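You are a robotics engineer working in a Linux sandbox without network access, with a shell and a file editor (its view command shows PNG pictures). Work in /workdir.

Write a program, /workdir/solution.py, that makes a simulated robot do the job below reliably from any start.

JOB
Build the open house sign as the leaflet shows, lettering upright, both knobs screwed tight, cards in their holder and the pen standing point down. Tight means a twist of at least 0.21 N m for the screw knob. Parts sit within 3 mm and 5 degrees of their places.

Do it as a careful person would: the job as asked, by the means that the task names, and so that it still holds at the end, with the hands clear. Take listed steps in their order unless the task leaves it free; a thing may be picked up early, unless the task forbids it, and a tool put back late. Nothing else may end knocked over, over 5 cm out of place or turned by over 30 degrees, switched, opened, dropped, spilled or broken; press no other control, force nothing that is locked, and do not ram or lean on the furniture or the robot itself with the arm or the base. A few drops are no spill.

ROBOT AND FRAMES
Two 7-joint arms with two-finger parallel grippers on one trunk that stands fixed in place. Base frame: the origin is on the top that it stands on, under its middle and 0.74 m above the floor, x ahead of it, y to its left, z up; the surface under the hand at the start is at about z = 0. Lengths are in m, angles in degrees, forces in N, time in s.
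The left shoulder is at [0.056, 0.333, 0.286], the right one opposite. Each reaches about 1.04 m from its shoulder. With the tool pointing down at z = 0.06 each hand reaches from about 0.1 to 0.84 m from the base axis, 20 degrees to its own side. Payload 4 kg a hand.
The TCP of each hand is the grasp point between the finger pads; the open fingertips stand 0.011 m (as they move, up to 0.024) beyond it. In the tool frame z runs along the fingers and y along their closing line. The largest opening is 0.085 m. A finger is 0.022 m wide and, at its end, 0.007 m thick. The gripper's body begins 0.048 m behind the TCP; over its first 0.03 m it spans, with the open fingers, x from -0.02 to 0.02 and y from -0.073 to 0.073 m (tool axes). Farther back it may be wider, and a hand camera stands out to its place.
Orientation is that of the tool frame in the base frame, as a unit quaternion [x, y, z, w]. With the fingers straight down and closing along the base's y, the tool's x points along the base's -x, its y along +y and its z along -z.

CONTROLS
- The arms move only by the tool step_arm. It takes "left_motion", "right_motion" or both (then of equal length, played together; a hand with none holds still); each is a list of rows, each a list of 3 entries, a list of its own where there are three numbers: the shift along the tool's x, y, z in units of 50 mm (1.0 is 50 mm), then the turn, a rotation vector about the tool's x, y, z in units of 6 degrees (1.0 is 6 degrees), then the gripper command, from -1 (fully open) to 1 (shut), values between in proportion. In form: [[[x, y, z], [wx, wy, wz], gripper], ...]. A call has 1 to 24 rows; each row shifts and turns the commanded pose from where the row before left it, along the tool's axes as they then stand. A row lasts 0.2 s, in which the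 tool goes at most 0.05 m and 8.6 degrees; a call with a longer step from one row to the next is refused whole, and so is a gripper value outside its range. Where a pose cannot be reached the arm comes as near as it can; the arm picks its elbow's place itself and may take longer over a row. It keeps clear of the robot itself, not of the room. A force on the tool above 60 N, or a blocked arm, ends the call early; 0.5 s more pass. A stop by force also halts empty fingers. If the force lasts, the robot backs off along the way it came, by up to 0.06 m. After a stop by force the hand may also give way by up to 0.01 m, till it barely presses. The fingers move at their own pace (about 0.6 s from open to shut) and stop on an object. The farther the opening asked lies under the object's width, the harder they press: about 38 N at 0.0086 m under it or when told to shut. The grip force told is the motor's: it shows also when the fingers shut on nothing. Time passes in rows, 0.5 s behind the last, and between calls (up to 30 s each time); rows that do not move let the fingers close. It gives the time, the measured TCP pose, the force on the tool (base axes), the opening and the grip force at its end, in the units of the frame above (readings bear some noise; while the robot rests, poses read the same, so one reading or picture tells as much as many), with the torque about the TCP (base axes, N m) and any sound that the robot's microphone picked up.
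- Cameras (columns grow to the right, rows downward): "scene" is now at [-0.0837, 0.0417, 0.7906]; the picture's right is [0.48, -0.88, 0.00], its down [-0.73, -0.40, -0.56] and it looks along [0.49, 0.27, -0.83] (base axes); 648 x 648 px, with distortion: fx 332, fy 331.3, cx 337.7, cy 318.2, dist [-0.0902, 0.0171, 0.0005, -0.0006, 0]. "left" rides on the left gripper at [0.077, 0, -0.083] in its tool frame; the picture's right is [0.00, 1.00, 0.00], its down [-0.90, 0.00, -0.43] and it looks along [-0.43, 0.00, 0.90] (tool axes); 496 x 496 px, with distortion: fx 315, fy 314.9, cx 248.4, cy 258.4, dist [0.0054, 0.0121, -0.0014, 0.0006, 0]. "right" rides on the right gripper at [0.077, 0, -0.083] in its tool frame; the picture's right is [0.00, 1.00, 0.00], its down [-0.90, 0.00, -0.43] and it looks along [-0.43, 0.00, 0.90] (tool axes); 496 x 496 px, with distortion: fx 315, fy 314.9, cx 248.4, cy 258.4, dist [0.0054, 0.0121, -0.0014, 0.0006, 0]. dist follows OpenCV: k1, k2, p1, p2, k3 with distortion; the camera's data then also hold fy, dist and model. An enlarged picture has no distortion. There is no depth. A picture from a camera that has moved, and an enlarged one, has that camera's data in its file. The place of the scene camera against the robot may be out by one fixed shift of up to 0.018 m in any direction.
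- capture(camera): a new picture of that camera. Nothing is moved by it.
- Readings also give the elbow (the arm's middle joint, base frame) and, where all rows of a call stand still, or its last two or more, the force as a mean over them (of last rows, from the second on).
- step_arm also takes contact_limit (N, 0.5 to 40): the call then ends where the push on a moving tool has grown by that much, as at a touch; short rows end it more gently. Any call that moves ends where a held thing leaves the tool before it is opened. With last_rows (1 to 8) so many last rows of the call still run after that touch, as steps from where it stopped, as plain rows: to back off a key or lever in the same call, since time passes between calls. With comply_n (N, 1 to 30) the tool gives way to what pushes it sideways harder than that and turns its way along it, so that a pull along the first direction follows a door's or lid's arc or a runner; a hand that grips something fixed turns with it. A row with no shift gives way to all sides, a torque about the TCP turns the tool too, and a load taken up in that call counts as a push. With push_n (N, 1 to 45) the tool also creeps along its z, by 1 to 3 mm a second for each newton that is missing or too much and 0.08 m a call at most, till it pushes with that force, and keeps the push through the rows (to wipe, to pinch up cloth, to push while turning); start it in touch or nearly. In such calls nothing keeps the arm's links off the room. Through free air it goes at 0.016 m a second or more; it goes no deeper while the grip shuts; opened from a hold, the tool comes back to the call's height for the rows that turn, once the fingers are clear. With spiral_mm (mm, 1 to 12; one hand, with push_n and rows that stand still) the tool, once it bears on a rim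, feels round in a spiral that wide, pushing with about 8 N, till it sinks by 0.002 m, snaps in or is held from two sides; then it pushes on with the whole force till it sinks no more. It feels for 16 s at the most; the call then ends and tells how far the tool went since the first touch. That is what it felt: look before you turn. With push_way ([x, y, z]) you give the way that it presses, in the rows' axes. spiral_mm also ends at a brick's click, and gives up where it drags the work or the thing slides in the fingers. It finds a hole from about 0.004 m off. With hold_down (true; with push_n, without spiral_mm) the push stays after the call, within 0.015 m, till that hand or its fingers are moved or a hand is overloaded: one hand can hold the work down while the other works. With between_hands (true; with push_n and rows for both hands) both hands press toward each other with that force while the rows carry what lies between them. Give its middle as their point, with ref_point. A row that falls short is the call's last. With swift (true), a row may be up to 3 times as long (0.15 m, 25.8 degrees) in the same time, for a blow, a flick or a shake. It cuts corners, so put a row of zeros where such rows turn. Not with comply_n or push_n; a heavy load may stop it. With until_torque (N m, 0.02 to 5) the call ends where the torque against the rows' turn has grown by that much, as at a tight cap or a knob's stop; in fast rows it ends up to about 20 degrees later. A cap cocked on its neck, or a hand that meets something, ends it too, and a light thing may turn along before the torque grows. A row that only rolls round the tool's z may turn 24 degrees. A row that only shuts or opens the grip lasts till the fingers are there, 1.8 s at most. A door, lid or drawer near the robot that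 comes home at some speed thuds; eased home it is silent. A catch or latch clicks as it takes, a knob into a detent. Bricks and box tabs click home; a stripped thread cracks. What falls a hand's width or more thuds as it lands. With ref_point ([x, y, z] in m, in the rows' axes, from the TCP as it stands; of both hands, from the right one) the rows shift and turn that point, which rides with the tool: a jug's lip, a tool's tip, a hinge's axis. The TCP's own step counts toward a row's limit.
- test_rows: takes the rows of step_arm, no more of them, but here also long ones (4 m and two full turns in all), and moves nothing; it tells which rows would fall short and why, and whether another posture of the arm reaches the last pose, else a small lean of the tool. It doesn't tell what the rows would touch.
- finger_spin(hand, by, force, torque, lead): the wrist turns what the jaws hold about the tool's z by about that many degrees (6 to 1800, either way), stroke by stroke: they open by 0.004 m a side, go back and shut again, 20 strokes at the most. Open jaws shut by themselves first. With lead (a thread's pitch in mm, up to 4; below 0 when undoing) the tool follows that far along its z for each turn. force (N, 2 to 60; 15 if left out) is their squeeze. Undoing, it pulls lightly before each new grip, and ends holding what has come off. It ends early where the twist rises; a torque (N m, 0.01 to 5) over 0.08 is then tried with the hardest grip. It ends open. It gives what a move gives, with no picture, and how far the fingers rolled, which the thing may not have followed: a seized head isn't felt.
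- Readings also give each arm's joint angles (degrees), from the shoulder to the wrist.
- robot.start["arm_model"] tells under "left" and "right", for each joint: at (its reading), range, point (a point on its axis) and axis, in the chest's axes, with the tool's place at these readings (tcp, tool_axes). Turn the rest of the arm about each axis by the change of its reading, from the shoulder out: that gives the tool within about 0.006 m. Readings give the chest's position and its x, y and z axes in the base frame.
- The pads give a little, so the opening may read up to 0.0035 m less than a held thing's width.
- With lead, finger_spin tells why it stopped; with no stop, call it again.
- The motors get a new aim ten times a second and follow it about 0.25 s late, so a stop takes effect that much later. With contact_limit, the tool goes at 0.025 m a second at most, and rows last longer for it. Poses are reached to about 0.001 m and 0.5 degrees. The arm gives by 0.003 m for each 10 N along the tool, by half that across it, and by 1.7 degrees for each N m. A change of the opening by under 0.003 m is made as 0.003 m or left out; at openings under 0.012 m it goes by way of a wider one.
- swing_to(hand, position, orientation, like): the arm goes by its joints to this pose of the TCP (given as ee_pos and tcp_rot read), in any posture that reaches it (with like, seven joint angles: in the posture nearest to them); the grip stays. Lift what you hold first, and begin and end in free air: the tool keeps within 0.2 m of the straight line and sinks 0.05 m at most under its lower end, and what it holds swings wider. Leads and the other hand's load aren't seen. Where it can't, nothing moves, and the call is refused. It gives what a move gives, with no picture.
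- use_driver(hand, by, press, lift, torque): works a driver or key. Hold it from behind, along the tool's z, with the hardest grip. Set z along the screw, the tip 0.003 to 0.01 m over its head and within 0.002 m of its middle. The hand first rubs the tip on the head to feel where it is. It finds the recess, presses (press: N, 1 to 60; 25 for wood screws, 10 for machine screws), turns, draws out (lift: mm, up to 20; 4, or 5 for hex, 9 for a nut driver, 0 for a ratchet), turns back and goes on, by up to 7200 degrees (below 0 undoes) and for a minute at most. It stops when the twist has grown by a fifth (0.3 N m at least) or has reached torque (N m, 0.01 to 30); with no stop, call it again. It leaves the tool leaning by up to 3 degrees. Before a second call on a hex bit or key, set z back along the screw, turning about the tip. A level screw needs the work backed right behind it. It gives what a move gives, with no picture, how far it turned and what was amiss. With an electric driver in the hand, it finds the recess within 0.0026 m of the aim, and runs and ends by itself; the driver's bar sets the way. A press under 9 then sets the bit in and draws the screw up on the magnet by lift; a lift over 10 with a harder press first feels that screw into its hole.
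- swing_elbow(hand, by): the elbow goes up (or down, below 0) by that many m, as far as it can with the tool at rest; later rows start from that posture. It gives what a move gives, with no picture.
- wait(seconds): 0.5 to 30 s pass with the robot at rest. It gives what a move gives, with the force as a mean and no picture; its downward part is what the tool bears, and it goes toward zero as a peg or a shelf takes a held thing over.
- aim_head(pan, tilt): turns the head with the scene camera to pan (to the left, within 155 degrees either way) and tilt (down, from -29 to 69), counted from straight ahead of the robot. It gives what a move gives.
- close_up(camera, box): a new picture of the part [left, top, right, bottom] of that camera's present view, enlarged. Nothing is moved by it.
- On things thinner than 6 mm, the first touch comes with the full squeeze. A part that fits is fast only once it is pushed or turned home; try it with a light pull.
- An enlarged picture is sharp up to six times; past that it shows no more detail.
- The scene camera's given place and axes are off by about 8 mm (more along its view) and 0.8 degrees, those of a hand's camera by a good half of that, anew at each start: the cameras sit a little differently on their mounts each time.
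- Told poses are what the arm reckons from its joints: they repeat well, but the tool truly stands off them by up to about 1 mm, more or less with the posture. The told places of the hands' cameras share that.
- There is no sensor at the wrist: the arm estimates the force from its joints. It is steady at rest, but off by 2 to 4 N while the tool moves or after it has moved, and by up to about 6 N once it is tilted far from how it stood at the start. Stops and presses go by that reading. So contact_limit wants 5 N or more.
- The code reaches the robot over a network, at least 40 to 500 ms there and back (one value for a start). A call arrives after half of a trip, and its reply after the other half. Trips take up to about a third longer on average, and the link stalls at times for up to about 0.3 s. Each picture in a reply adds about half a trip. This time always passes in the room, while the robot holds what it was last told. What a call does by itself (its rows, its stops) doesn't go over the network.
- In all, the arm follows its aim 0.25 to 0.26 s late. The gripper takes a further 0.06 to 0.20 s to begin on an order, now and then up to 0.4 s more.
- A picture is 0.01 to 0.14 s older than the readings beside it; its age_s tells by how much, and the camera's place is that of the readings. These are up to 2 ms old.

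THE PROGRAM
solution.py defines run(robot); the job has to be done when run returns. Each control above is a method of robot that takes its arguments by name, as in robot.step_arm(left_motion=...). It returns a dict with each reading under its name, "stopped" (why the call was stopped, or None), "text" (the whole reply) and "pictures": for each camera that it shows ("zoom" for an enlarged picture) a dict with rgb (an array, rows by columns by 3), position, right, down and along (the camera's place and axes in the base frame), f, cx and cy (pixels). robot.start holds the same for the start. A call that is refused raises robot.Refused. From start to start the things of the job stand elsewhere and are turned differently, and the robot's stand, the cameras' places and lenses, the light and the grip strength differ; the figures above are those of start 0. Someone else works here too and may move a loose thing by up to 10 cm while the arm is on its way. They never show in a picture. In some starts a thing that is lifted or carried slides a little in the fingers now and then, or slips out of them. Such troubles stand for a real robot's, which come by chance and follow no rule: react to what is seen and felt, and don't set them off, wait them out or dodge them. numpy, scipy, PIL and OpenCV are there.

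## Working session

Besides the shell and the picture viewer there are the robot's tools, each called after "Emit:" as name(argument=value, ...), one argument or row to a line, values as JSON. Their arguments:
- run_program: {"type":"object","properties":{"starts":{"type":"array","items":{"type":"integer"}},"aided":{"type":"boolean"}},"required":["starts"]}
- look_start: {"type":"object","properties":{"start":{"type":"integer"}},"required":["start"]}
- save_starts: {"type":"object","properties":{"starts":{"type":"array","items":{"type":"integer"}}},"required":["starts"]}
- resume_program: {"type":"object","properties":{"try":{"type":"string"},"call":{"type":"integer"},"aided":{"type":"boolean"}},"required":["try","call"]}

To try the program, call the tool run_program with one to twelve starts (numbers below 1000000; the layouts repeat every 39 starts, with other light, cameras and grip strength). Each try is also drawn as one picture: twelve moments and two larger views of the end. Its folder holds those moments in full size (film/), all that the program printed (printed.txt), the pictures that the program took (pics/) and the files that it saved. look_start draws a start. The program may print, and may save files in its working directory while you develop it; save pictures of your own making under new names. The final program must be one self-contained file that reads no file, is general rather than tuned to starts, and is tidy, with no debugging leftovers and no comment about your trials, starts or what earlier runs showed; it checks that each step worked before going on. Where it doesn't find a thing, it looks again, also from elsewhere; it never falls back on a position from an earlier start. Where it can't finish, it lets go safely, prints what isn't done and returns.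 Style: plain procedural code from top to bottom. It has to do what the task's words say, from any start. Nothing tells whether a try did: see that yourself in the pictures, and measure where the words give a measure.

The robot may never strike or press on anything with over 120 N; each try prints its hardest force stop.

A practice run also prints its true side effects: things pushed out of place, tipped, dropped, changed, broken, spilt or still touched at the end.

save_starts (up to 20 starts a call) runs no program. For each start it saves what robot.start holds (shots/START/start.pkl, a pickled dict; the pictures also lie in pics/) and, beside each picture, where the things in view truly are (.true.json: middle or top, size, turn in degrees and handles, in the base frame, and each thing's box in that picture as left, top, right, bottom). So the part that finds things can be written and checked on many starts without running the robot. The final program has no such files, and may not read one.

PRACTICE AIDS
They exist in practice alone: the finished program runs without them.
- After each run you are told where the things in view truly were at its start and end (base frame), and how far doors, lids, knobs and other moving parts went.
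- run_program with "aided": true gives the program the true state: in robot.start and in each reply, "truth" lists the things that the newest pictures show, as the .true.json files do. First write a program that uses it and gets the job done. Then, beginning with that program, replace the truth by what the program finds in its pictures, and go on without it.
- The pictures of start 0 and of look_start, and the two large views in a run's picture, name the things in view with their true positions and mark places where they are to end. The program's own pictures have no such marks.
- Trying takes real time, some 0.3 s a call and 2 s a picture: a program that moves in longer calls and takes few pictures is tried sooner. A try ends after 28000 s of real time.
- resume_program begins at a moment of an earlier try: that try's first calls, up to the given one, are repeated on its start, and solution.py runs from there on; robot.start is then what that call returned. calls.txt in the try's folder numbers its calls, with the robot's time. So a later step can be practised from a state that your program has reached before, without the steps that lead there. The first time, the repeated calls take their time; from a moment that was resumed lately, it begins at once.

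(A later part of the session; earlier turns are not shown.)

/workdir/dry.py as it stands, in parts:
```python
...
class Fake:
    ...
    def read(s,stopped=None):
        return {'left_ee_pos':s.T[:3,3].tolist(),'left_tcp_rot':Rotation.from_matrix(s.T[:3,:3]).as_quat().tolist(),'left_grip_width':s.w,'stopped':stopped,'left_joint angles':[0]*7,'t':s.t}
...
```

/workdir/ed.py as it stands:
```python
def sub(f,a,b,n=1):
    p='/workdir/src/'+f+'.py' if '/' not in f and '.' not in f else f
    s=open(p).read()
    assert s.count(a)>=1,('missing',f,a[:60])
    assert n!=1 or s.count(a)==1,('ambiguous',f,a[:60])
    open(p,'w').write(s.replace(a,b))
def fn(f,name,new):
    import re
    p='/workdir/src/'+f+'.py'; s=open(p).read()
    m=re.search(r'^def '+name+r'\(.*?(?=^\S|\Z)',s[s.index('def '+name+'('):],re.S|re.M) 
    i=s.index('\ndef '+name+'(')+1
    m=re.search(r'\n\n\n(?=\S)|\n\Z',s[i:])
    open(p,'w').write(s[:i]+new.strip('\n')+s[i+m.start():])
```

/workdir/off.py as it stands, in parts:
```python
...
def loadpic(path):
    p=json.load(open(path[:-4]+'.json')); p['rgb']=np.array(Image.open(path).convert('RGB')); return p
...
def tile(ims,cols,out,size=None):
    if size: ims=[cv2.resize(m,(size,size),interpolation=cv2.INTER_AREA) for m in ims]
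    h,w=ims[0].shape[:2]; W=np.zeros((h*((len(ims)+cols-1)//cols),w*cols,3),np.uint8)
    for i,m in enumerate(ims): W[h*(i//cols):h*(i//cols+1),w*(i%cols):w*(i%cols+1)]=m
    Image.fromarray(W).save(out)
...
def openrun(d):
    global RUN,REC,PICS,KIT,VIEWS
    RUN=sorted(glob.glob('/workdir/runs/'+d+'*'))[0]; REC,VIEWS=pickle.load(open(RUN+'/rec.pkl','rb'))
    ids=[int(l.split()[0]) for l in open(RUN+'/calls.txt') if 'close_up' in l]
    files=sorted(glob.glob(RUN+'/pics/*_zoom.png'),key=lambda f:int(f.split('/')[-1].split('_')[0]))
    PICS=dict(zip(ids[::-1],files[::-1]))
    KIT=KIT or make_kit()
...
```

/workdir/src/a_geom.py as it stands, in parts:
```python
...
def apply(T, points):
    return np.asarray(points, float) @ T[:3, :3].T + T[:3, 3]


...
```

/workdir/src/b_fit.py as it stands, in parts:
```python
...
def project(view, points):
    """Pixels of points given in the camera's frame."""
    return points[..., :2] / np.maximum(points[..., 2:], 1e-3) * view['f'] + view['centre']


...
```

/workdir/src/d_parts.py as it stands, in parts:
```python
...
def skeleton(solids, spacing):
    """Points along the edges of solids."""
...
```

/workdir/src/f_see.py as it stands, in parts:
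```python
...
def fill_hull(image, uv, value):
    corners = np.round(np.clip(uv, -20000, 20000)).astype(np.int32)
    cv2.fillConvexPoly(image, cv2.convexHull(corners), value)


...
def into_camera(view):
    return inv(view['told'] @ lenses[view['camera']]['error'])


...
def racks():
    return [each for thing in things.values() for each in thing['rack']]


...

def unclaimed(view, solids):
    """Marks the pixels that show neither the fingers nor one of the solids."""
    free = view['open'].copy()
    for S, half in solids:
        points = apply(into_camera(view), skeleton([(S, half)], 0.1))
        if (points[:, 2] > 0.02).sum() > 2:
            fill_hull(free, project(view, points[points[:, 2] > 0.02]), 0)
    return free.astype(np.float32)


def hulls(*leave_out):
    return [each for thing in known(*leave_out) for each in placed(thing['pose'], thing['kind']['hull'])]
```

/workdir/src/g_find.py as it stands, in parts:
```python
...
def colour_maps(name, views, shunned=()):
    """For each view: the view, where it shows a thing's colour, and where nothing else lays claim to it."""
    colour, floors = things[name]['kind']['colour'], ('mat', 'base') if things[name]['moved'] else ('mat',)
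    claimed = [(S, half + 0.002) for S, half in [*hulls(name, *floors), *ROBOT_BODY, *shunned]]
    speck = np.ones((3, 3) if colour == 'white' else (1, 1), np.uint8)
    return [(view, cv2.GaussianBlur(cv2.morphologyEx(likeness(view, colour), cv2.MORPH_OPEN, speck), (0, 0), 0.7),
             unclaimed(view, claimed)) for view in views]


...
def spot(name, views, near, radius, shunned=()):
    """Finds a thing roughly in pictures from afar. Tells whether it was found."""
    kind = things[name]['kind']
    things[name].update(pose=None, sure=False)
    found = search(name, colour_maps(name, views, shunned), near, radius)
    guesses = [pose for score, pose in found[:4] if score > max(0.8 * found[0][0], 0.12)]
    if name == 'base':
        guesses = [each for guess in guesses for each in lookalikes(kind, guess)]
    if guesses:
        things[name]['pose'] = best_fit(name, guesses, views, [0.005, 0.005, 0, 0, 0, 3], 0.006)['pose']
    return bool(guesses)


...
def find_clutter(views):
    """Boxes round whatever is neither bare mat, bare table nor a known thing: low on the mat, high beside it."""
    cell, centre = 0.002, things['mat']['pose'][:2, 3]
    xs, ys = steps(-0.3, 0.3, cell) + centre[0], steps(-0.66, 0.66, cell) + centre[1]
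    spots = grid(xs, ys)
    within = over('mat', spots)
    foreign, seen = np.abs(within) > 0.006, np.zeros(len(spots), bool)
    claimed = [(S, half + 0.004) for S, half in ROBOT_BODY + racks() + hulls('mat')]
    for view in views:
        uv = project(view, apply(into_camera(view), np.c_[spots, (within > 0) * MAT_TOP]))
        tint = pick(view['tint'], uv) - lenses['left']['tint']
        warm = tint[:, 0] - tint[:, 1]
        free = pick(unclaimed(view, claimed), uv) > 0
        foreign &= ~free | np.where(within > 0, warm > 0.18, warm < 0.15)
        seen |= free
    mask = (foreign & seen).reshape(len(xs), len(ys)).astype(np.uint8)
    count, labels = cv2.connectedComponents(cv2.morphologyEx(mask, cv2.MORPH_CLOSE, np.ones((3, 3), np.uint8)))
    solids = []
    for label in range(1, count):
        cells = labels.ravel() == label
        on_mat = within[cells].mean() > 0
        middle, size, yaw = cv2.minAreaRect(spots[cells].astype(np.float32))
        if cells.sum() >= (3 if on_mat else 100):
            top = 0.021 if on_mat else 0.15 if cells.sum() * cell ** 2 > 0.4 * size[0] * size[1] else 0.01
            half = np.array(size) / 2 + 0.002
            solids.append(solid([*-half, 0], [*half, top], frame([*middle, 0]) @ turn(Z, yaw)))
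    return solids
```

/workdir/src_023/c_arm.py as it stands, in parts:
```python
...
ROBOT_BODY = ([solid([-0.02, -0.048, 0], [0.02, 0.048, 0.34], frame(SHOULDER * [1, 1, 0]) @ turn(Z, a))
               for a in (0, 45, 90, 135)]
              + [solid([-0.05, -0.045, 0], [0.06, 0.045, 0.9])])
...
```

View /workdir/b.png

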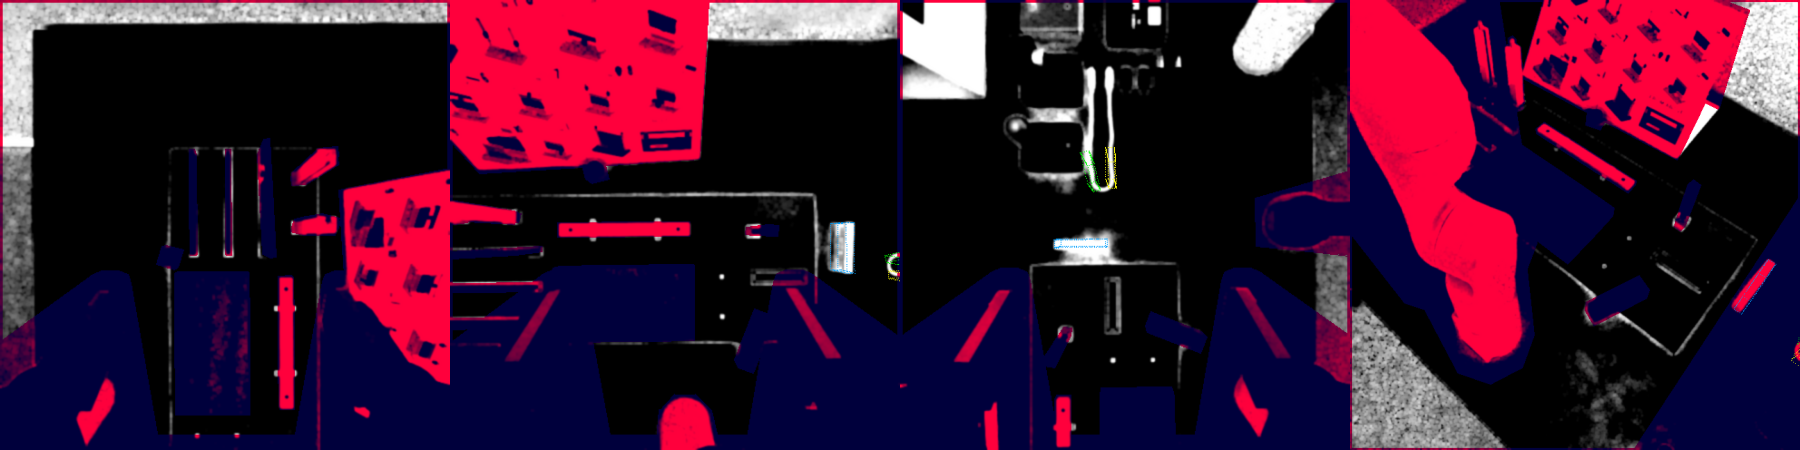

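```bash
cd /workdir && python - <<'E'
from ed import *
sub('g_find',"found[:4] if score > max(0.8 * found[0][0], 0.12)]","found[:6] if score > max(0.5 * found[0][0], 0.12)]")
sub('g_find',"""    claimed = [(S, half + 0.002) for S, half in [*hulls(name, *floors), *ROBOT_BODY, *shunned]]""","""    claimed = [(S, half + 0.002) for S, half in [*hulls(name, *floors), *shunned]]""")
sub('g_find',"for S, half in ROBOT_BODY + racks() + hulls('mat')]","for S, half in racks() + hulls('mat')]")
fn('f_see','unclaimed','''
def unclaimed(view, solids):
    """Marks the pixels that show neither the robot nor one of the solids."""
    free = view['open'].copy()
    for S, half in solids + ROBOT_BODY * (view['camera'] == 'left'):
        points = apply(into_camera(view), skeleton([(S, half)], 0.1))
        if (points[:, 2] > 0.02).sum() > 2:
            fill_hull(free, project(view, points[points[:, 2] > 0.02]), 0)
    return free.astype(np.float32)
''')
E
sed -n 1,200p runs/023_start41/log.txt | cut -c1-190 | head -150
```

```text
 11  22.1 spot mat (0.3533 0.3424 0.0040 y90.0 t0.0) 1.1s
 11  22.1 calibrate 0.60 [ 1.2 -2.2  9.4  0.3 -0.1 -0.2] 
 11  22.1 spot base (0.2960 0.3394 0.0210 y90.2 t0.0) 1.3s
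 11  22.1 calibrate 0.89 [ 1.8 -1.  10.3  0.3 -0.1 -0.2] (0.2957 0.3394 0.0210 y90.2 t0.0)
 11  22.1 spot leaflet (0.6080 0.3907 0.1334 y95.7 t31.0) 0.5s
 11  22.1 spot rail (0.4311 0.3403 0.0250 y-90.0 t0.0) err[1.1 0.3 0. ] T[y-90 t0] 0.7s
 11  22.1 spot first post (0.4555 0.6402 0.0985 y93.2 t0.0) err[ 0.5  0.2 -2.5] T[y-90 t0] 0.6s
 11  22.1 spot second post (0.4554 0.5506 0.0985 y-176.2 t0.0) err[ 0.4  0.6 -2.5] T[y90 t0] 0.6s
 11  22.1 spot red panel (0.3908 0.6019 0.0510 y86.0 t0.0) err[0.8 6.9 0. ] T[y-90 t0] 0.3s
 11  22.1 spot green strip (0.3242 0.5983 0.0230 y90.5 t0.0) err[-0.8  3.3  0. ] T[y-90 t0] 0.6s
 11  22.1 spot blue strip (0.2598 0.5974 0.0230 y89.8 t0.0) err[-0.2  2.4  0. ] T[y-90 t0] 0.6s
 11  22.1 spot pen (0.4257 0.1038 0.0720 y90.0 t0.0) err[ 0.7 -1.2  0. ] T[y-90 t0] 0.2s
 11  22.1 spot first knob (0.2945 0.1360 0.0254 y-180.0 t125.0) err[-0.5 -3.   2.4] T[y106 t90] 0.3s
 11  22.1 spot second knob (0.3757 0.1575 0.0227 y120.3 t90.0) err[-0.3 -2.5 -0.3] T[y-146 t90] 0.3s
 11  22.1 spot holder (0.2172 0.0211 0.0220 y-147.0 t0.0) err[-2.8  4.1  0. ] T[y33 t0] 1.3s
 11  22.1 spot cards (0.5317 0.0642 0.0070 y-9.1 t90.0) err[0.7 0.2 0. ] T[y81 t90] 0.9s
 13  35.3    swing [-7.3, 14.1, 36.2, 128.5, -30.2, 62.6, 153.4] -> [-35.3, 12.6, 2.0, 127.4, -24.1, 58.5, 143.4]
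 21  51.5 calibrate 0.92 [ 2.2 -1.  11.   0.3 -0.2 -0.2] (0.2955 0.3397 0.0210 y90.1 t0.0) err[ 0.5 -0.3  0. ] T[y-90 t0]
 21  51.5 calibrate 0.93 [ 2.  -1.1 11.   0.3 -0.2 -0.2] (0.2955 0.3397 0.0210 y90.1 t0.0) err[ 0.5 -0.3  0. ] T[y-90 t0]
 23  56.0    swing [3.9, -4.9, 34.4, 91.0, 25.6, 82.0, -65.2] -> [-27.5, -3.3, 5.6, 90.6, 23.1, 80.5, -63.4]
 26  59.5 calibrate 0.65 [13.9  4.   6.1 -0.1 -0.9 -0.9] (0.2955 0.3397 0.0210 y90.1 t0.0)
 26  59.5 calibrate 0.66 [14.   4.4  6.3 -0.1 -0.9 -0.9] (0.2955 0.3397 0.0210 y90.1 t0.0)
 29  70.0    swing [12.4, 41.1, -30.2, 80.6, 23.4, 58.6, -16.7] -> [28.9, 37.4, -0.4, 81.2, -0.1, 55.7, 1.0]
 32  73.2    fit cards pic 31 n 1 sh 0.58 p 0.53 (0.5315 0.0637 0.0073 y-9.0 t89.8) err[ 0.5 -0.3  0.3] T[y81 t90] 
 32  73.2    fit cards pic 31 n 12 sh 0.68 p 0.54 (0.5310 0.0638 0.0071 y-9.0 t86.3) err[ 0.  -0.2  0.1] T[y81 t90] 
 32  73.2    fit cards pic 31 n 10 sh 0.68 p 0.54 (0.5310 0.0638 0.0071 y-9.0 t86.4) err[ 0.  -0.2  0.1] T[y81 t90] 
 32  73.2    fit cards pic 31 n 1 sh 0.68 p 0.54 (0.5310 0.0638 0.0071 y-9.0 t86.3) err[ 0.  -0.2  0.1] T[y81 t90] 
 32  73.2    fit cards pic 31 n 1 sh 0.56 p 0.53 (0.5314 0.0637 0.0070 y-9.0 t90.0) err[ 0.4 -0.3  0. ] T[y81 t90] 
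 37  80.5    fit holder pic 36 n 1 sh 0.45 p 0.34 (0.2173 0.0209 0.0213 y-146.9 t2.6) err[-2.7  3.9 -0.7] T[y33 t0] 
 37  80.5    fit holder pic 36 n 24 sh 0.50 p 0.48 (0.2182 0.0191 0.0196 y-146.6 t17.9) err[-1.8  2.1 -2.4] T[y33 t0] 
 37  80.5    fit holder pic 36 n 10 sh 0.50 p 0.48 (0.2182 0.0190 0.0195 y-146.6 t18.0) err[-1.8  2.  -2.5] T[y33 t0] 
 37  80.5    fit holder pic 36 n 1 sh 0.50 p 0.48 (0.2181 0.0190 0.0195 y-146.5 t18.0) err[-1.9  2.  -2.5] T[y33 t0] 
 40  87.5    fit holder pic 40 n 1 sh 0.83 p 0.54 (0.2212 0.0163 0.0220 y-147.0 t0.0) err[ 1.2 -0.7  0. ] T[y33 t0] 
 40  87.5 spot holder (0.2212 0.0163 0.0220 y-147.0 t0.0) err[ 1.2 -0.7  0. ] T[y33 t0] 0.3s
 44  90.9    fit holder pic 43 n 1 sh 0.58 p 0.40 (0.2205 0.0168 0.0216 y-146.6 t0.9) err[ 0.5 -0.2 -0.4] T[y33 t0] 
 44  90.9    fit holder pic 43 n 24 sh 0.58 p 0.40 (0.2205 0.0168 0.0218 y-146.6 t1.1) err[ 0.5 -0.2 -0.2] T[y33 t0] 
 44  90.9    fit holder pic 43 n 10 sh 0.58 p 0.40 (0.2204 0.0169 0.0212 y-146.7 t0.8) err[ 0.4 -0.1 -0.8] T[y33 t0] 
 44  90.9    fit holder pic 43 n 1 sh 0.58 p 0.40 (0.2204 0.0169 0.0212 y-146.7 t0.8) err[ 0.4 -0.1 -0.8] T[y33 t0] 
 44  90.9    fit holder pic 43 n 1 sh 0.55 p 0.40 (0.2207 0.0166 0.0220 y-146.9 t0.0) err[ 0.7 -0.4  0. ] T[y33 t0] 
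 49  98.9    fit second knob pic 48 n 1 sh 0.56 p 0.78 (0.3764 0.1591 0.0215 y121.8 t90.1) err[ 0.4 -0.9 -1.5] T[y-146 t90] 
 49  98.9    fit second knob pic 48 n 6 sh 0.70 p 0.77 (0.3764 0.1592 0.0214 y124.3 t90.0) err[ 0.4 -0.8 -1.6] T[y-146 t90] 
 49  98.9    fit second knob pic 48 n 10 sh 0.71 p 0.77 (0.3763 0.1592 0.0212 y124.3 t90.0) err[ 0.3 -0.8 -1.8] T[y-146 t90] 
 49  98.9    fit second knob pic 48 n 1 sh 0.71 p 0.77 (0.3763 0.1592 0.0212 y124.3 t89.9) err[ 0.3 -0.8 -1.8] T[y-146 t90] 
 49  98.9    fit second knob pic 48 n 1 sh 0.66 p 0.77 (0.3767 0.1590 0.0227 y124.6 t90.0) err[ 0.7 -1.  -0.3] T[y-146 t90] 
 54 103.5    fit first knob pic 53 n 1 sh 0.42 p 0.91 (0.2950 0.1369 0.0259 y-179.2 t125.8) err[ 0.  -2.1  2.9] T[y106 t90] 
 54 103.5    fit first knob pic 53 n 6 sh 0.45 p 0.87 (0.2951 0.1372 0.0254 y-178.5 t124.6) err[ 0.1 -1.8  2.4] T[y106 t90] 
 54 103.5    fit first knob pic 53 n 5 sh 0.45 p 0.86 (0.2949 0.1374 0.0249 y-178.5 t124.6) err[-0.1 -1.6  1.9] T[y106 t90] 
 54 103.5    fit first knob pic 53 n 1 sh 0.44 p 0.86 (0.2949 0.1376 0.0244 y-179.0 t124.7) err[-0.1 -1.4  1.4] T[y106 t90] 
 57 108.1    fit first knob pic 57 n 1 sh 0.53 p 0.89 (0.2962 0.1390 0.0254 y179.8 t125.0) err[ 1.2 -0.   2.4] T[y106 t90] 
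 57 108.1 spot first knob (0.2962 0.1390 0.0254 y179.8 t125.0) err[ 1.2 -0.   2.4] T[y106 t90] 0.2s
 61 111.5    fit first knob pic 60 n 1 sh 0.36 p 0.90 (0.2959 0.1384 0.0253 y-180.0 t126.5) err[ 0.9 -0.6  2.3] T[y106 t90] 
 61 111.5    fit first knob pic 60 n 6 sh 0.46 p 0.87 (0.2955 0.1374 0.0253 y-179.3 t124.6) err[ 0.5 -1.6  2.3] T[y106 t90] 
 61 111.5    fit first knob pic 60 n 5 sh 0.47 p 0.87 (0.2954 0.1374 0.0253 y-179.4 t124.6) err[ 0.4 -1.6  2.3] T[y106 t90] 
 61 111.5    fit first knob pic 60 n 1 sh 0.46 p 0.87 (0.2955 0.1372 0.0254 y-178.7 t124.6) err[ 0.5 -1.8  2.4] T[y106 t90] 
 64 120.9    swing [-6.6, -12.9, 27.2, 97.1, 30.4, 88.3, -75.9] -> [-37.7, -10.7, 4.5, 96.6, 24.3, 84.2, -68.2]
 72 137.0 spot first knob (0.2987 0.1377 0.0241 y-165.1 t100.0) err[ 3.7 -1.3  1.1] T[y106 t90] 0.5s
 76 141.4    fit first knob pic 75 n 1 sh 0.44 p 0.81 (0.2980 0.1382 0.0246 y-166.5 t99.9) err[ 3.  -0.8  1.6] T[y106 t90] 
 76 141.4    fit first knob pic 75 n 6 sh 0.49 p 0.82 (0.2957 0.1379 0.0235 y-167.2 t99.6) err[ 0.7 -1.1  0.5] T[y106 t90] 
 76 141.4    fit first knob pic 75 n 10 sh 0.59 p 0.76 (0.2950 0.1383 0.0221 y-163.7 t90.2) err[ 0.  -0.7 -0.9] T[y106 t90] 
 76 141.4    fit first knob pic 75 n 1 sh 0.58 p 0.75 (0.2951 0.1382 0.0222 y-163.7 t90.1) err[ 0.1 -0.8 -0.8] T[y106 t90] 
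 76 141.4    fit first knob pic 75 n 1 sh 0.58 p 0.75 (0.2951 0.1381 0.0227 y-163.7 t90.0) err[ 0.1 -0.9 -0.3] T[y106 t90] 
 76 141.4 === bring first knob
 76 141.4 plan first knob cost 8.0 tool (0.288 0.135 0.040 lean 30 cam -165) grasp [-0.  17.2 26.2] to [0.416, 0.02, 0.008] t0 2.7s
 79 152.1    fit first knob pic 79 n 1 sh 0.72 p 0.92 (0.2944 0.1386 0.0227 y-163.7 t90.0) err[-0.6 -0.4 -0.3] T[y106 t90] 
 79 152.1 plan first knob cost 3.3 tool (0.287 0.136 0.040 lean 30 cam -165) grasp [-0.  17.2 26.2] to [0.416, 0.02, 0.008] t0 0.1s
 83 157.4 grip 0.000 -> 0.0297 26.1
 87 166.8    swing [87.5, 71.6, 38.6, 72.4, 12.5, 78.1, -126.9] -> [69.3, 66.7, 0.6, 71.5, 42.0, 89.2, -148.7]
 90 170.4    fit first knob pic 89 n 1 sh 0.64 p 0.94 (0.4161 0.0197 0.0544 y-120.0 t0.3) err[ 0.1 -0.3 -0.6] T[y-109 t0] 
 90 170.4    fit first knob pic 89 n 46 sh 0.69 p 0.96 (0.4159 0.0194 0.0556 y-120.0 t8.6) err[-0.1 -0.6  0.6] T[y-109 t0] 
 90 170.4    fit first knob pic 89 n 1 sh 0.72 p 0.96 (0.4159 0.0195 0.0554 y-120.0 t8.4) err[-0.1 -0.5  0.4] T[y-109 t0] 
 90 170.4 load moved [-0.6  0.1  0.6 -0.  -0.1 -0. ] host shift [0. 0. 0.] w 0.0297
 93 175.1    stop: step_arm contact F [-3.4, 0.4, -1.5] w 0.0297
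 94 177.5 lowered short -0.1 (0.407 0.005 0.035 lean 60 cam 60) F [-3.4, 0.5, -1.5]
 95 178.7 grip 0.039 -> 0.0389 0.0
 99 181.6    fit first knob pic 98 n 1 sh 0.75 p 0.96 (0.4167 0.0190 0.0252 y-119.3 t0.6) err[ 0.7  0.  -1.8] T[y-109 t0] 
 99 181.6    fit first knob pic 98 n 1 sh 0.71 p 0.96 (0.4165 0.0186 0.0267 y-118.8 t0.0) err[ 0.5 -0.4 -0.3] T[y-109 t0] 
 99 181.6 === bring second knob
 99 181.6 plan second knob cost 15.4 tool (0.377 0.159 0.040 lean 15 cam 35) grasp [-17.   -5.   18.5] to [0.447, 0.164, 0.023] t90 5.6s
104 194.1    fit second knob pic 104 n 1 sh 0.82 p 0.89 (0.3772 0.1589 0.0227 y124.1 t90.0) err[ 1.2 -1.1 -0.3] T[y-146 t90] 
104 194.1 plan second knob cost 11.1 tool (0.378 0.159 0.040 lean 15 cam 34) grasp [-17.   -5.   18.5] to [0.447, 0.164, 0.023] t90 0.1s
108 200.3 grip 0.000 -> 0.0367 25.6
112 206.6    swing [-4.2, 32.5, -36.4, 103.1, 23.4, 52.2, -12.4] -> [20.6, 27.3, -0.2, 103.9, 0.2, 48.9, 8.9]
116 211.3    fit second knob pic 115 n 1 sh 0.78 p 0.81 (0.4570 0.1791 0.0526 y60.0 t90.1) err[ 1.  -0.9  0.6] T[y-35 t89] 
116 211.3 load moved [ 0.8  0.1 -0.6 -0.2  0.3  0.2] host shift [0. 0. 0.] w 0.0367
119 214.3    stop: step_arm contact F [-1.0, 0.0, 0.1] w 0.0367
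120 216.6 lowered short 0.4 (0.460 0.177 0.040 lean 0 cam -30) F [-0.8, -0.1, 0.0]
121 217.6 grip 0.046 -> 0.0465 0.2
125 220.1    fit second knob pic 124 n 1 sh 0.72 p 0.88 (0.4551 0.1803 0.0232 y59.8 t90.9) err[ 1.1 -0.7  0.2] T[y-35 t90] 
125 220.1    fit second knob pic 124 n 1 sh 0.73 p 0.87 (0.4549 0.1806 0.0227 y59.2 t90.0) err[ 0.9 -0.4 -0.3] T[y-35 t90] 
125 220.1 plan second knob cost 4.6 tool (0.461 0.191 0.038 lean 45 cam -121) grasp [ 0.  15.6 30.5] to [0.456, 0.18, 0.008] t0 1.8s
128 229.0    swing [-30.7, 56.1, -45.0, 90.7, -4.2, 65.0, 117.8] -> [-6.8, 46.5, -2.2, 91.6, -34.7, 74.8, 145.6]
131 233.6    fit second knob pic 131 n 1 sh 0.80 p 0.93 (0.4549 0.1810 0.0227 y59.4 t90.0) err[ 0.9  0.  -0.3] T[y-35 t90] 
131 233.6 plan second knob cost 0.0 tool (0.461 0.191 0.038 lean 45 cam -121) grasp [ 0.  15.6 30.5] to [0.456, 0.18, 0.008] t0 0.1s
135 239.1 grip 0.000 -> 0.0300 25.8
139 247.7    swing [12.6, 51.0, 34.5, 104.2, -63.1, 81.4, -16.9] -> [-9.1, 46.7, 0.7, 103.5, -47.2, 62.5, -30.5]
143 251.9    fit second knob pic 142 n 1 sh 0.70 p 0.87 (0.4567 0.1801 0.0554 y90.2 t0.6) err[ 0.7  0.1 -0.6] T[y75 t1] 
143 251.9    fit second knob pic 142 n 46 sh 0.70 p 0.87 (0.4567 0.1801 0.0554 y90.2 t0.6) err[ 0.7  0.1 -0.6] T[y75 t1] 
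143 251.9    fit second knob pic 142 n 1 sh 0.70 p 0.87 (0.4567 0.1801 0.0554 y90.2 t0.9) err[ 0.7  0.1 -0.6] T[y75 t1] 
143 251.9 load moved [ 0.   0.1 -0.2  0.1  0.6 -0.1] host shift [0. 0. 0.] w 0.03
146 256.9    stop: step_arm contact F [-0.9, -1.1, 0.4] w 0.03
147 259.3 lowered short -0.3 (0.460 0.195 0.038 lean 45 cam 75) F [-1.2, -1.2, 0.1]
148 260.3 grip 0.039 -> 0.0389 0.1
152 263.0    fit second knob pic 151 n 1 sh 0.65 p 0.91 (0.4562 0.1807 0.0264 y90.4 t0.8) err[ 0.2  0.7 -0.6] T[y75 t0] 
152 263.0    fit second knob pic 151 n 6 sh 0.67 p 0.92 (0.4562 0.1806 0.0263 y91.8 t0.6) err[ 0.2  0.6 -0.7] T[y75 t0] 
152 263.0    fit second knob pic 151 n 10 sh 0.66 p 0.91 (0.4562 0.1806 0.0264 y92.3 t0.7) err[ 0.2  0.6 -0.6] T[y75 t0] 
152 263.0    fit second knob pic 151 n 1 sh 0.66 p 0.91 (0.4562 0.1806 0.0263 y92.6 t0.6) err[ 0.2  0.6 -0.7] T[y75 t0] 
152 263.0    fit second knob pic 151 n 1 sh 0.65 p 0.90 (0.4563 0.1811 0.0267 y90.4 t0.0) err[ 0.3  1.1 -0.3] T[y75 t0] 
152 263.0 === bring first post
159 273.0    fit first post pic 158 n 1 sh 0.55 p 0.28 (0.4556 0.6394 0.1010 y90.1 t0.2) err[ 0.6 -0.6 -0. ] T[y-90 t0] 
159 273.0    fit first post pic 158 n 36 sh 0.65 p 0.28 (0.4555 0.6393 0.1006 y-180.0 t0.2) err[ 0.5 -0.7 -0.4] T[y-90 t0] 
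159 273.0    fit first post pic 158 n 10 sh 0.68 p 0.28 (0.4561 0.6398 0.1028 y-179.9 t0.1) err[ 1.1 -0.2  1.8] T[y-90 t0] 
159 273.0    fit first post pic 158 n 1 sh 0.68 p 0.28 (0.4561 0.6398 0.1026 y-179.9 t0.1) err[ 1.1 -0.2  1.6] T[y-90 t0] 
159 273.0 plan first post cost 0.6 tool (0.456 0.640 0.158 lean 0 cam 0) grasp [  0.   0. 130.] to [0.33, 0.438, 0.034] t0 0.0s
162 280.0    fit first post pic 162 n 1 sh 0.77 p 0.26 (0.4562 0.6395 0.1026 y-180.0 t0.1) err[ 1.2 -0.5  1.6] T[y-90 t0] 
162 280.0 plan first post cost -3.7 tool (0.456 0.639 0.158 lean 0 cam 0) grasp [  0.   0. 130.] to [0.33, 0.438, 0.034] t0 0.0s
166 285.6 grip 0.000 -> 0.0199 25.7
173 295.4    fit first post pic 172 n 1 sh 0.45 p 0.24 (0.3313 0.4382 0.1392 y-90.5 t0.7) err[0.3 2.2 0.2] T[y0 t0] host 0.80
173 295.4    fit first post pic 172 n 46 sh 0.60 p 0.27 (0.3308 0.4316 0.1303 y-90.6 t1.6) err[-0.2 -4.4 -8.7] T[y0 t0] 
173 295.4    fit first post pic 172 n 1 sh 0.59 p 0.28 (0.3305 0.4318 0.1304 y-90.9 t1.5) err[-0.5 -4.2 -8.6] T[y0 t0] host 0.82
173 295.4 load moved [-7.7 -0.1  8.9  0.6  1.4  0.4] host shift [ 0.2 -0.2  0. ] w 0.0199
176 300.8    stop: step_arm contact F [-0.9, -0.6, -0.2] w 0.0199
177 303.4 lowered short 8.8 (0.331 0.446 0.181 lean 2 cam 90) F [-0.9, -0.6, -0.2]
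181 305.5    fit first post pic 180 n 1 sh 0.44 p 0.26 (0.3318 0.4442 0.1500 y-89.9 t1.3) err[0.8 2.2 1. ] T[y0 t1] host 0.81
181 305.5    fit first post pic 180 n 46 sh 0.62 p 0.28 (0.3321 0.4371 0.1435 y-90.1 t0.8) err[ 1.1 -4.9 -5.5] T[y0 t1] 
181 305.5    fit first post pic 180 n 1 sh 0.63 p 0.28 (0.3319 0.4378 0.1443 y-90.3 t0.5) err[ 0.9 -4.2 -4.7] T[y0 t1] host 0.82
181 305.5 load moved [-0.4  0.2 -3.6 -0.3  0.6  0. ] host shift [0.4 0.2 0. ] w 0.0199
184 311.6    stop: step_arm contact F [-0.9, -1.2, -0.6] w 0.0199
185 314.1 lowered short 12.6 (0.330 0.446 0.182 lean 2 cam 90) F [-0.8, -1.1, -0.7]
189 316.1    fit first post pic 188 n 1 sh 0.46 p 0.26 (0.3305 0.4445 0.1461 y-89.4 t1.6) err[0.5 2.5 1.1] T[y1 t2] host 0.82
189 316.1    fit first post pic 188 n 46 sh 0.62 p 0.29 (0.3308 0.4375 0.1401 y-89.9 t0.3) err[ 0.8 -4.5 -4.9] T[y1 t2] 
189 316.1    fit first post pic 188 n 1 sh 0.63 p 0.28 (0.3307 0.4381 0.1408 y-90.1 t0.1) err[ 0.7 -3.9 -4.2] T[y1 t2] host 0.82
189 316.1 load moved [ 0.2  0.  -0.1 -0.  -0.1  0.3] host shift [0.4 0.2 0. ] w 0.0199
192 323.5 lowered short -2.4 (0.330 0.447 0.167 lean 2 cam 91) F [-0.8, -2.2, 0.5]
193 324.5 grip 0.029 -> 0.0291 0.0
197 327.4    fit first post pic 196 n 1 sh 0.45 p 0.43 (0.3308 0.4376 0.1058 y-90.5 t0.9) err[ 0.8 -0.4 -3.2] T[y0 t0] 
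197 327.4    fit first post pic 196 n 36 sh 0.64 p 0.44 (0.3310 0.4363 0.1073 y-0.2 t0.2) err[ 1.  -1.7 -1.7] T[y0 t0] 
197 327.4    fit first post pic 196 n 5 sh 0.63 p 0.45 (0.3312 0.4352 0.1035 y0.7 t1.0) err[ 1.2 -2.8 -5.5] T[y0 t0] 
197 327.4    fit first post pic 196 n 1 sh 0.63 p 0.45 (0.3312 0.4352 0.1035 y0.8 t1.0) err[ 1.2 -2.8 -5.5] T[y0 t0] 
197 327.4 NOT IN PLACE first post [-0.7  1.2 -5.  -0.9  0.7 90.7]
197 327.4 plan first post cost 0.6 tool (0.331 0.434 0.159 lean 1 cam 1) grasp [  0.   0. 130.] to [0.331, 0.242, 0.034] t0 0.0s
200 336.4    fit first post pic 200 n 1 sh 0.37 p 0.45 (0.3308 0.4366 0.1035 y1.1 t1.0) err[ 0.8 -1.4 -5.5] T[y0 t0] 
203 337.8    fit first post pic 202 n 1 sh 0.45 p 0.49 (0.3321 0.4358 0.1043 y-0.3 t2.1) err[ 2.1 -2.2 -4.7] T[y0 t0] 
203 337.8    fit first post pic 202 n 36 sh 0.50 p 0.48 (0.3345 0.4377 0.1242 y-91.7 t0.7) err[ 4.5 -0.3 15.2] T[y0 t0] 
203 337.8    fit first post pic 202 n 10 sh 0.58 p 0.48 (0.3340 0.4373 0.1194 y-90.4 t1.1) err[ 4.  -0.7 10.4] T[y0 t0] 
203 337.8    fit first post pic 202 n 1 sh 0.57 p 0.47 (0.3336 0.4370 0.1193 y-89.8 t1.4) err[ 3.6 -1.  10.3] T[y0 t0] 
203 337.8 plan first post cost -3.4 tool (0.335 0.437 0.175 lean 1 cam -90) grasp [  0.   0. 130.] to [0.331, 0.242, 0.034] t0 0.0s
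207 348.4    fit first post pic 207 n 1 sh 0.31 p 0.54 (0.3334 0.4361 0.1193 y-90.3 t1.4) err[ 3.4 -1.9 10.3] T[y0 t0] 
210 349.8    fit first post pic 209 n 1 sh 0.48 p 0.51 (0.3325 0.4359 0.1180 y-90.1 t2.0) err[ 2.5 -2.1  9. ] T[y0 t0] 
210 349.8    fit first post pic 209 n 36 sh 0.61 p 0.57 (0.3305 0.4337 0.1222 y89.6 t1.2) err[ 0.5 -4.3 13.2] T[y0 t0] 
210 349.8    fit first post pic 209 n 10 sh 0.60 p 0.63 (0.3298 0.4333 0.1131 y89.5 t1.3) err[-0.2 -4.7  4.1] T[y0 t0] 
```

```bash
cd /workdir && python - <<'E'
__name__='x'; exec(open('/workdir/bs.py').read())
openrun('023_start41')
ims=[loadpic(PICS[i])['rgb'] for i in (158,159,162,172,173,196,197,200)]
tile(ims,4,'a.png',480)
E
```

```text
(no output)
```

View /workdir/a.png

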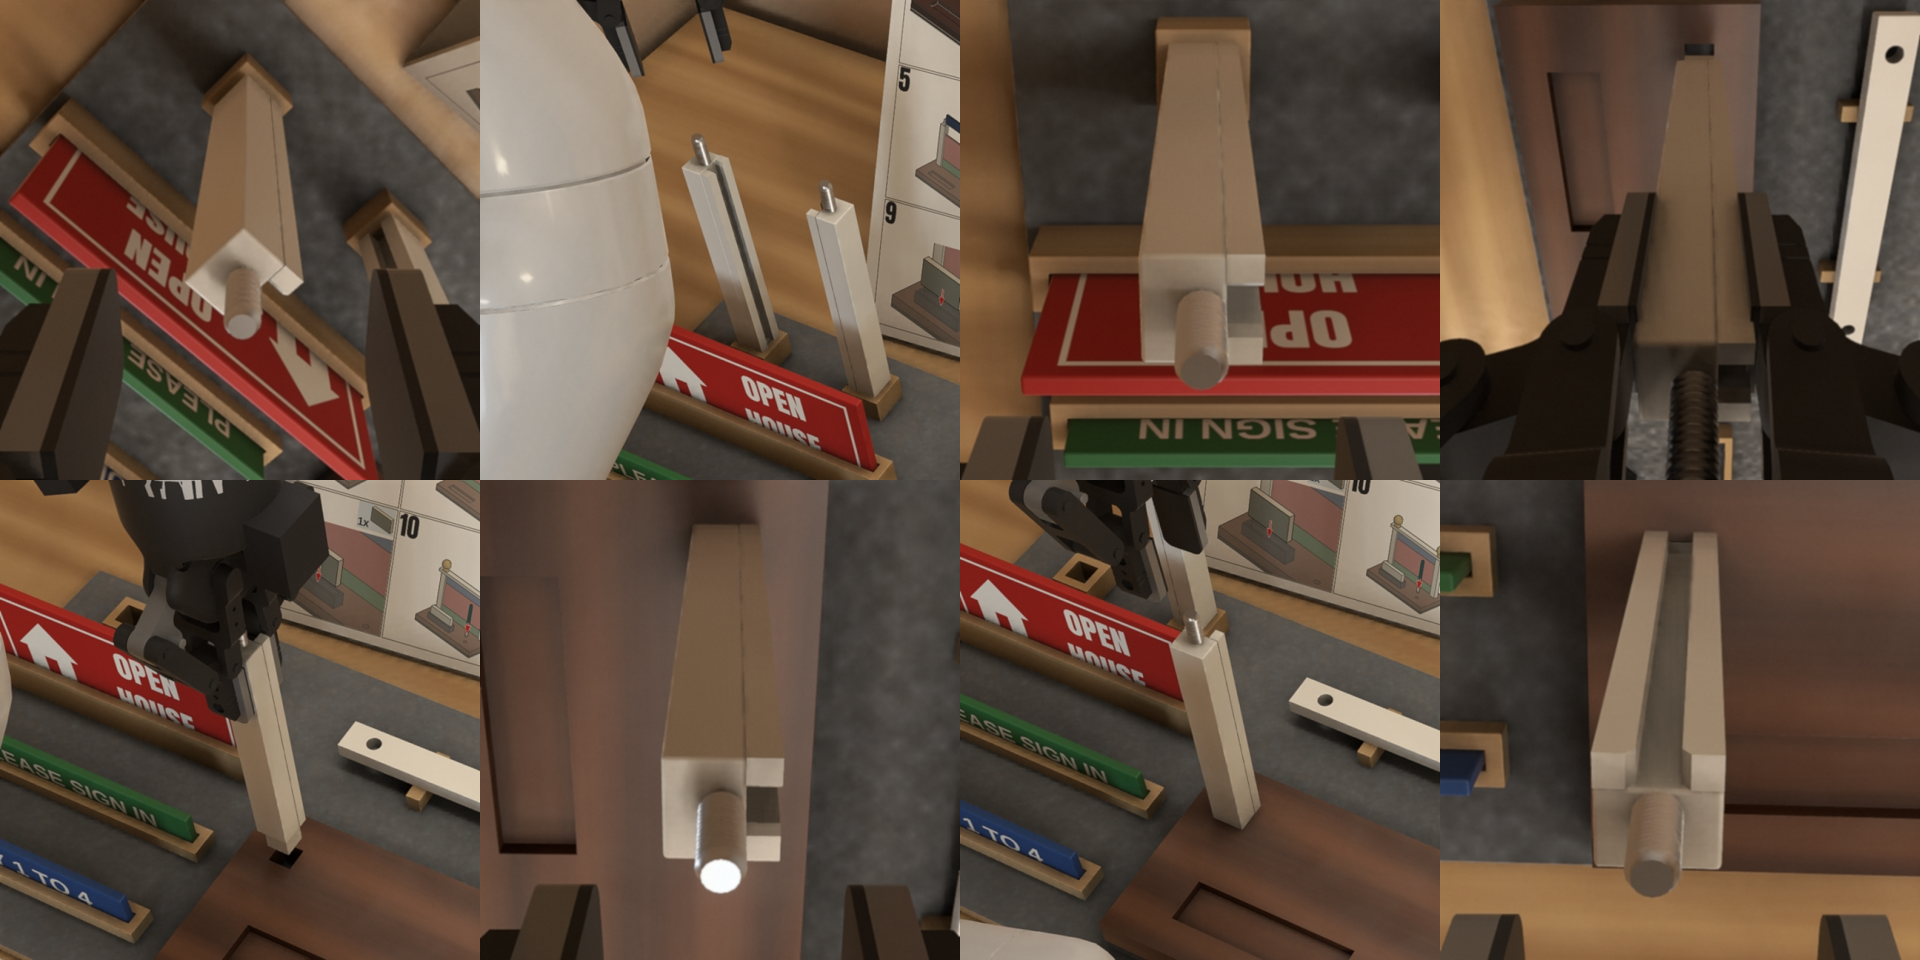

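```bash
cd /workdir && for d in runs/02[13]_*; do awk -v d=$d '/=== bring/{k=($0~/knob/); n++} k&&n>3&&/lowered|host shift|spin:|TROUBLE/{print substr(d,6) ":" $0}' $d/log.txt | sed -E 's/ +/ /g; s/load moved \[[^]]*\]//; s/lean [0-9]+ //' | cut -c1-120; done | head -150
```

```text
021_start0:276 395.0 TROUBLE in plan_move : there is no way to grip the first knob
021_start0:283 405.5 TROUBLE in plan_move : there is no way to grip the first knob
021_start4:304 470.5  host shift [0. 0.2 0. ] w 0.03
021_start4:308 477.7 lowered short 8.7 (0.329 0.440 0.234 cam -75) F [0.0, 1.2, 0.9]
021_start4:309 477.7 spin: 780.0 [0.3288, 0.4371, 0.2306] [-0.28, 0.05, -0.15]
021_start4:310 538.4 spin: 720.0 [0.3286, 0.4376, 0.2283] [-0.39, 0.02, -0.12]
021_start4:311 598.0 spin: 688.0 [0.3286, 0.4381, 0.2262] [-0.15, -0.16, 0.07]
021_start4:312 663.8 spin: 2.0 [0.3284, 0.4383, 0.2262] [-0.4, -0.1, -0.06]
021_start4:331 700.1  host shift [-0.3 0.9 0. ] w 0.0295
021_start4:335 707.1 lowered short 8.2 (0.330 0.243 0.234 cam -90) F [0.0, 2.3, 1.4]
021_start4:336 707.1 spin: 800.0 [0.3299, 0.2422, 0.2316] [-0.22, -0.12, 0.03]
021_start4:337 769.0 spin: 720.0 [0.3312, 0.2413, 0.2292] [-0.41, 0.04, -0.01]
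021_start4:338 828.7 spin: 662.0 [0.33, 0.241, 0.227] [-0.42, -0.01, 0.0]
021_start4:339 895.6 spin: 0.0 [0.3299, 0.241, 0.2269] [-0.38, 0.06, 0.0]
021_start6:349 611.3  host shift [0.1 0.4 0. ] w 0.0297
021_start6:353 619.3 lowered short 9.4 (0.330 0.342 0.241 cam 75) F [-0.1, 0.2, 1.1]
021_start6:357 621.8  host shift [-0. 0. 0.] w 0.0297
021_start6:361 630.1 lowered short 9.0 (0.330 0.340 0.241 cam 75) F [-0.6, 0.1, 1.7]
021_start6:362 630.1 spin: 940.0 [0.3306, 0.342, 0.2374] [-0.02, -0.23, 0.12]
021_start6:363 695.0 spin: 720.0 [0.3312, 0.3411, 0.2346] [0.03, -0.24, 0.01]
021_start6:364 754.6 spin: 503.0 [0.3301, 0.3415, 0.232] [0.08, -0.14, 0.06]
021_start6:365 809.3 spin: 29.0 [0.3301, 0.3419, 0.2318] [0.11, -0.18, 0.21]
021_start6:384 853.6  host shift [-1.5 -0.3 0. ] w 0.0297
021_start6:388 861.9 lowered short 8.6 (0.330 0.537 0.234 cam -105) F [0.7, -0.6, 0.8]
021_start6:389 861.9 spin: 910.0 [0.329, 0.5379, 0.2311] [-0.06, -0.06, 0.0]
021_start6:390 933.9 spin: 900.0 [0.3279, 0.5376, 0.2287] [0.0, -0.12, -0.02]
021_start6:391 1005.9 spin: 384.0 [0.3282, 0.538, 0.2272] [0.03, -0.32, 0.05]
021_start6:392 1062.7 spin: 90.0 [0.3289, 0.5387, 0.2268] [0.08, -0.29, 0.2]
021_start6:393 1072.4 spin: 71.0 [0.3305, 0.5391, 0.2269] [-0.07, -0.18, 0.01]
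021_start6:394 1099.1 spin: 90.0 [0.3303, 0.5379, 0.2267] [0.04, -0.05, 0.21]
021_start6:395 1115.9 spin: 31.0 [0.33, 0.538, 0.2266] [0.15, -0.14, 0.03]
021_start6:396 1130.2 spin: 55.0 [0.33, 0.5381, 0.2262] [-0.21, -0.16, 0.05]
023_start51:358 541.0  host shift [-0.1 0.5 0. ] w 0.0299
023_start51:362 548.3 lowered short 9.2 (0.330 0.241 0.239 cam -90) F [1.1, 0.4, 1.2]
023_start51:366 552.4 spin: 780.0 [0.3297, 0.2422, 0.2276] [-0.05, -0.03, -0.18]
023_start51:367 611.7 spin: 720.0 [0.3294, 0.24, 0.225] [-0.12, 0.03, -0.01]
023_start51:368 671.1 spin: 656.0 [0.3287, 0.2408, 0.2228] [-0.04, 0.06, 0.06]
023_start51:369 736.2 spin: 2.0 [0.329, 0.241, 0.223] [-0.09, -0.16, -0.01]
023_start51:386 770.3 TROUBLE in move : the arm was stopped: stopped in row 4 (left hand): the held thing left the tool;
023_start51:408 797.9  host shift [-1.7 0.2 0. ] w 0.0296
023_start51:412 806.0 lowered short 0.3 (0.323 0.439 0.229 cam 0) F [-0.7, 0.3, 1.0]
023_start51:416 809.6 spin: 110.0 [0.3281, 0.4388, 0.2217] [-0.17, 0.16, 0.08]
023_start51:417 830.6 spin: 900.0 [0.3287, 0.4397, 0.2208] [-0.21, 0.15, 0.15]
023_start51:418 891.1 spin: 900.0 [0.3289, 0.4377, 0.2199] [-0.01, 0.21, -0.01]
023_start51:419 960.9 spin: 900.0 [0.3304, 0.4384, 0.2197] [0.15, 0.12, -0.19]
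023_start51:420 1031.4 spin: 900.0 [0.3304, 0.4387, 0.2194] [-0.13, 0.02, 0.02]
023_start51:421 1101.3 spin: 900.0 [0.3313, 0.4391, 0.218] [0.02, 0.18, 0.02]
023_start51:422 1171.1 spin: 900.0 [0.3311, 0.4373, 0.2166] [0.09, -0.04, -0.04]
023_start51:423 1240.9 spin: 900.0 [0.3317, 0.4379, 0.2166] [0.14, 0.19, 0.03]
023_start51:438 1332.1 TROUBLE in plan_move : there is no way to grip the second knob
023_start51:444 1347.0 TROUBLE in plan_move : there is no way to grip the second knob
023_start64:366 585.6  host shift [ 0.6 -0.1 0. ] w 0.03
023_start64:370 593.6 lowered short 8.2 (0.280 0.289 0.233 cam 75) F [0.2, -0.2, 0.3]
023_start64:374 597.7 spin: 940.0 [0.2797, 0.2926, 0.2271] [0.04, 0.07, 0.05]
023_start64:375 662.6 spin: 900.0 [0.2795, 0.2932, 0.2246] [-0.04, -0.13, 0.01]
023_start64:376 734.3 spin: 322.0 [0.2786, 0.2937, 0.2231] [-0.12, 0.02, -0.19]
023_start64:377 773.3 spin: 3.0 [0.2787, 0.2945, 0.2232] [-0.26, 0.04, 0.02]
023_start64:395 810.3  host shift [-0. 0. 0.] w 0.0296
023_start64:399 818.3 lowered short 11.0 (0.281 0.487 0.236 cam -75) F [-0.6, 1.3, 0.2]
023_start64:404 821.4  host shift [-0. -0. 0.] w 0.0296
023_start64:408 828.9 lowered short 10.8 (0.281 0.487 0.236 cam -75) F [1.2, 1.8, 0.8]
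023_start64:413 832.1  host shift [-0. -0. 0.] w 0.0296
023_start64:417 840.1 lowered short 10.0 (0.280 0.489 0.236 cam -75) F [1.2, 0.6, -0.4]
023_start64:422 843.4  host shift [-0.6 0.5 0. ] w 0.0296
023_start64:426 851.3 lowered short 10.6 (0.281 0.487 0.236 cam -75) F [-0.5, 1.2, 0.3]
023_start64:431 854.5  host shift [-0.7 0.2 0. ] w 0.0296
023_start64:435 862.2 lowered short 9.1 (0.281 0.487 0.235 cam -75) F [0.5, 0.4, 1.1]
023_start64:439 866.0 spin: 740.0 [0.2803, 0.4881, 0.2291] [-0.28, 0.0, 0.07]
023_start64:440 925.2 spin: 900.0 [0.2796, 0.4878, 0.2261] [-0.07, 0.0, 0.07]
023_start64:441 998.0 spin: 502.0 [0.2804, 0.4875, 0.2242] [-0.13, 0.05, 0.01]
023_start64:442 1050.2 spin: 1.0 [0.2802, 0.4876, 0.2242] [-0.21, -0.22, -0.04]
023_start66:425 643.3  host shift [ 0.1 -0.3 0. ] w 0.0296
023_start66:429 650.4 lowered short 8.5 (0.280 0.291 0.234 cam 75) F [-0.1, 0.2, 0.0]
023_start66:433 654.5 spin: 940.0 [0.2799, 0.2917, 0.2264] [-0.05, 0.26, -0.08]
023_start66:434 717.9 spin: 900.0 [0.2789, 0.2933, 0.2235] [-0.26, 0.27, 0.07]
023_start66:435 789.6 spin: 297.0 [0.2781, 0.2938, 0.2221] [-0.08, 0.22, 0.01]
023_start66:436 829.5 spin: 8.0 [0.2783, 0.2934, 0.2222] [-0.14, 0.25, -0.07]
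023_start66:443 849.0 spin: 17.0 [0.2814, 0.2907, 0.2221] [-0.11, 0.32, -0.1]
023_start66:444 861.0 spin: 11.0 [0.2817, 0.2907, 0.2221] [-0.29, -0.07, 0.05]
023_start66:465 903.7  host shift [-0. -0. 0.] w 0.03
023_start66:469 910.8 lowered short 10.4 (0.280 0.488 0.239 cam -105) F [-1.2, -1.4, -1.6]
023_start66:474 913.8  host shift [ 0.4 -0.1 0. ] w 0.03
023_start66:478 921.2 lowered short 8.9 (0.281 0.487 0.238 cam -105) F [1.6, 0.2, -0.8]
023_start66:482 925.1 spin: 910.0 [0.2806, 0.4876, 0.2259] [-0.17, 0.2, 0.03]
023_start66:483 996.9 spin: 900.0 [0.2801, 0.4878, 0.224] [-0.06, -0.2, 0.0]
023_start66:484 1069.9 spin: 322.0 [0.2808, 0.4871, 0.2231] [-0.04, -0.22, 0.07]
023_start66:485 1117.6 spin: 1.0 [0.2807, 0.4871, 0.2231] [-0.12, 0.14, 0.05]
023_start72:332 502.5  host shift [-0. 0.3 0. ] w 0.03
023_start72:336 509.7 lowered short 9.0 (0.330 0.340 0.236 cam 75) F [0.6, 0.7, 0.6]
023_start72:340 513.7 spin: 920.0 [0.3297, 0.3417, 0.2271] [0.32, 0.3, 0.0]
023_start72:341 576.9 spin: 900.0 [0.3282, 0.3416, 0.2235] [0.36, 0.23, 0.03]
023_start72:342 648.5 spin: 322.0 [0.329, 0.3425, 0.2217] [-0.03, 0.14, -0.04]
023_start72:343 687.8 spin: 2.0 [0.329, 0.3425, 0.2218] [0.06, -0.19, 0.11]
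023_start72:362 723.8  host shift [-1.1 0.2 0. ] w 0.0297
023_start72:366 731.2 lowered short 10.1 (0.328 0.538 0.239 cam -90) F [-1.4, -0.2, 0.0]
023_start72:371 734.2 TROUBLE in measure_load : the second post or the rail is not where it was
023_start72:379 744.3  host shift [0. 0. 0.] w 0.0297
023_start72:383 749.9 lowered short 1.5 (0.445 0.558 0.048 cam -75) F [-1.9, 1.1, -1.8]
023_start72:407 782.3  host shift [0.1 0.2 0. ] w 0.0297
023_start72:411 789.8 lowered short 8.9 (0.324 0.539 0.234 cam 45) F [-1.1, -0.9, 1.4]
023_start72:415 793.8 spin: 870.0 [0.3251, 0.5406, 0.2281] [0.15, 0.06, -0.05]
023_start72:416 855.9 spin: 720.0 [0.325, 0.5393, 0.2264] [0.27, 0.12, 0.0]
023_start72:417 915.2 spin: 568.0 [0.3252, 0.5391, 0.2256] [-0.1, -0.25, 0.01]
023_start72:418 978.7 spin: 2.0 [0.3252, 0.5392, 0.2256] [-0.05, 0.12, 0.04]
```

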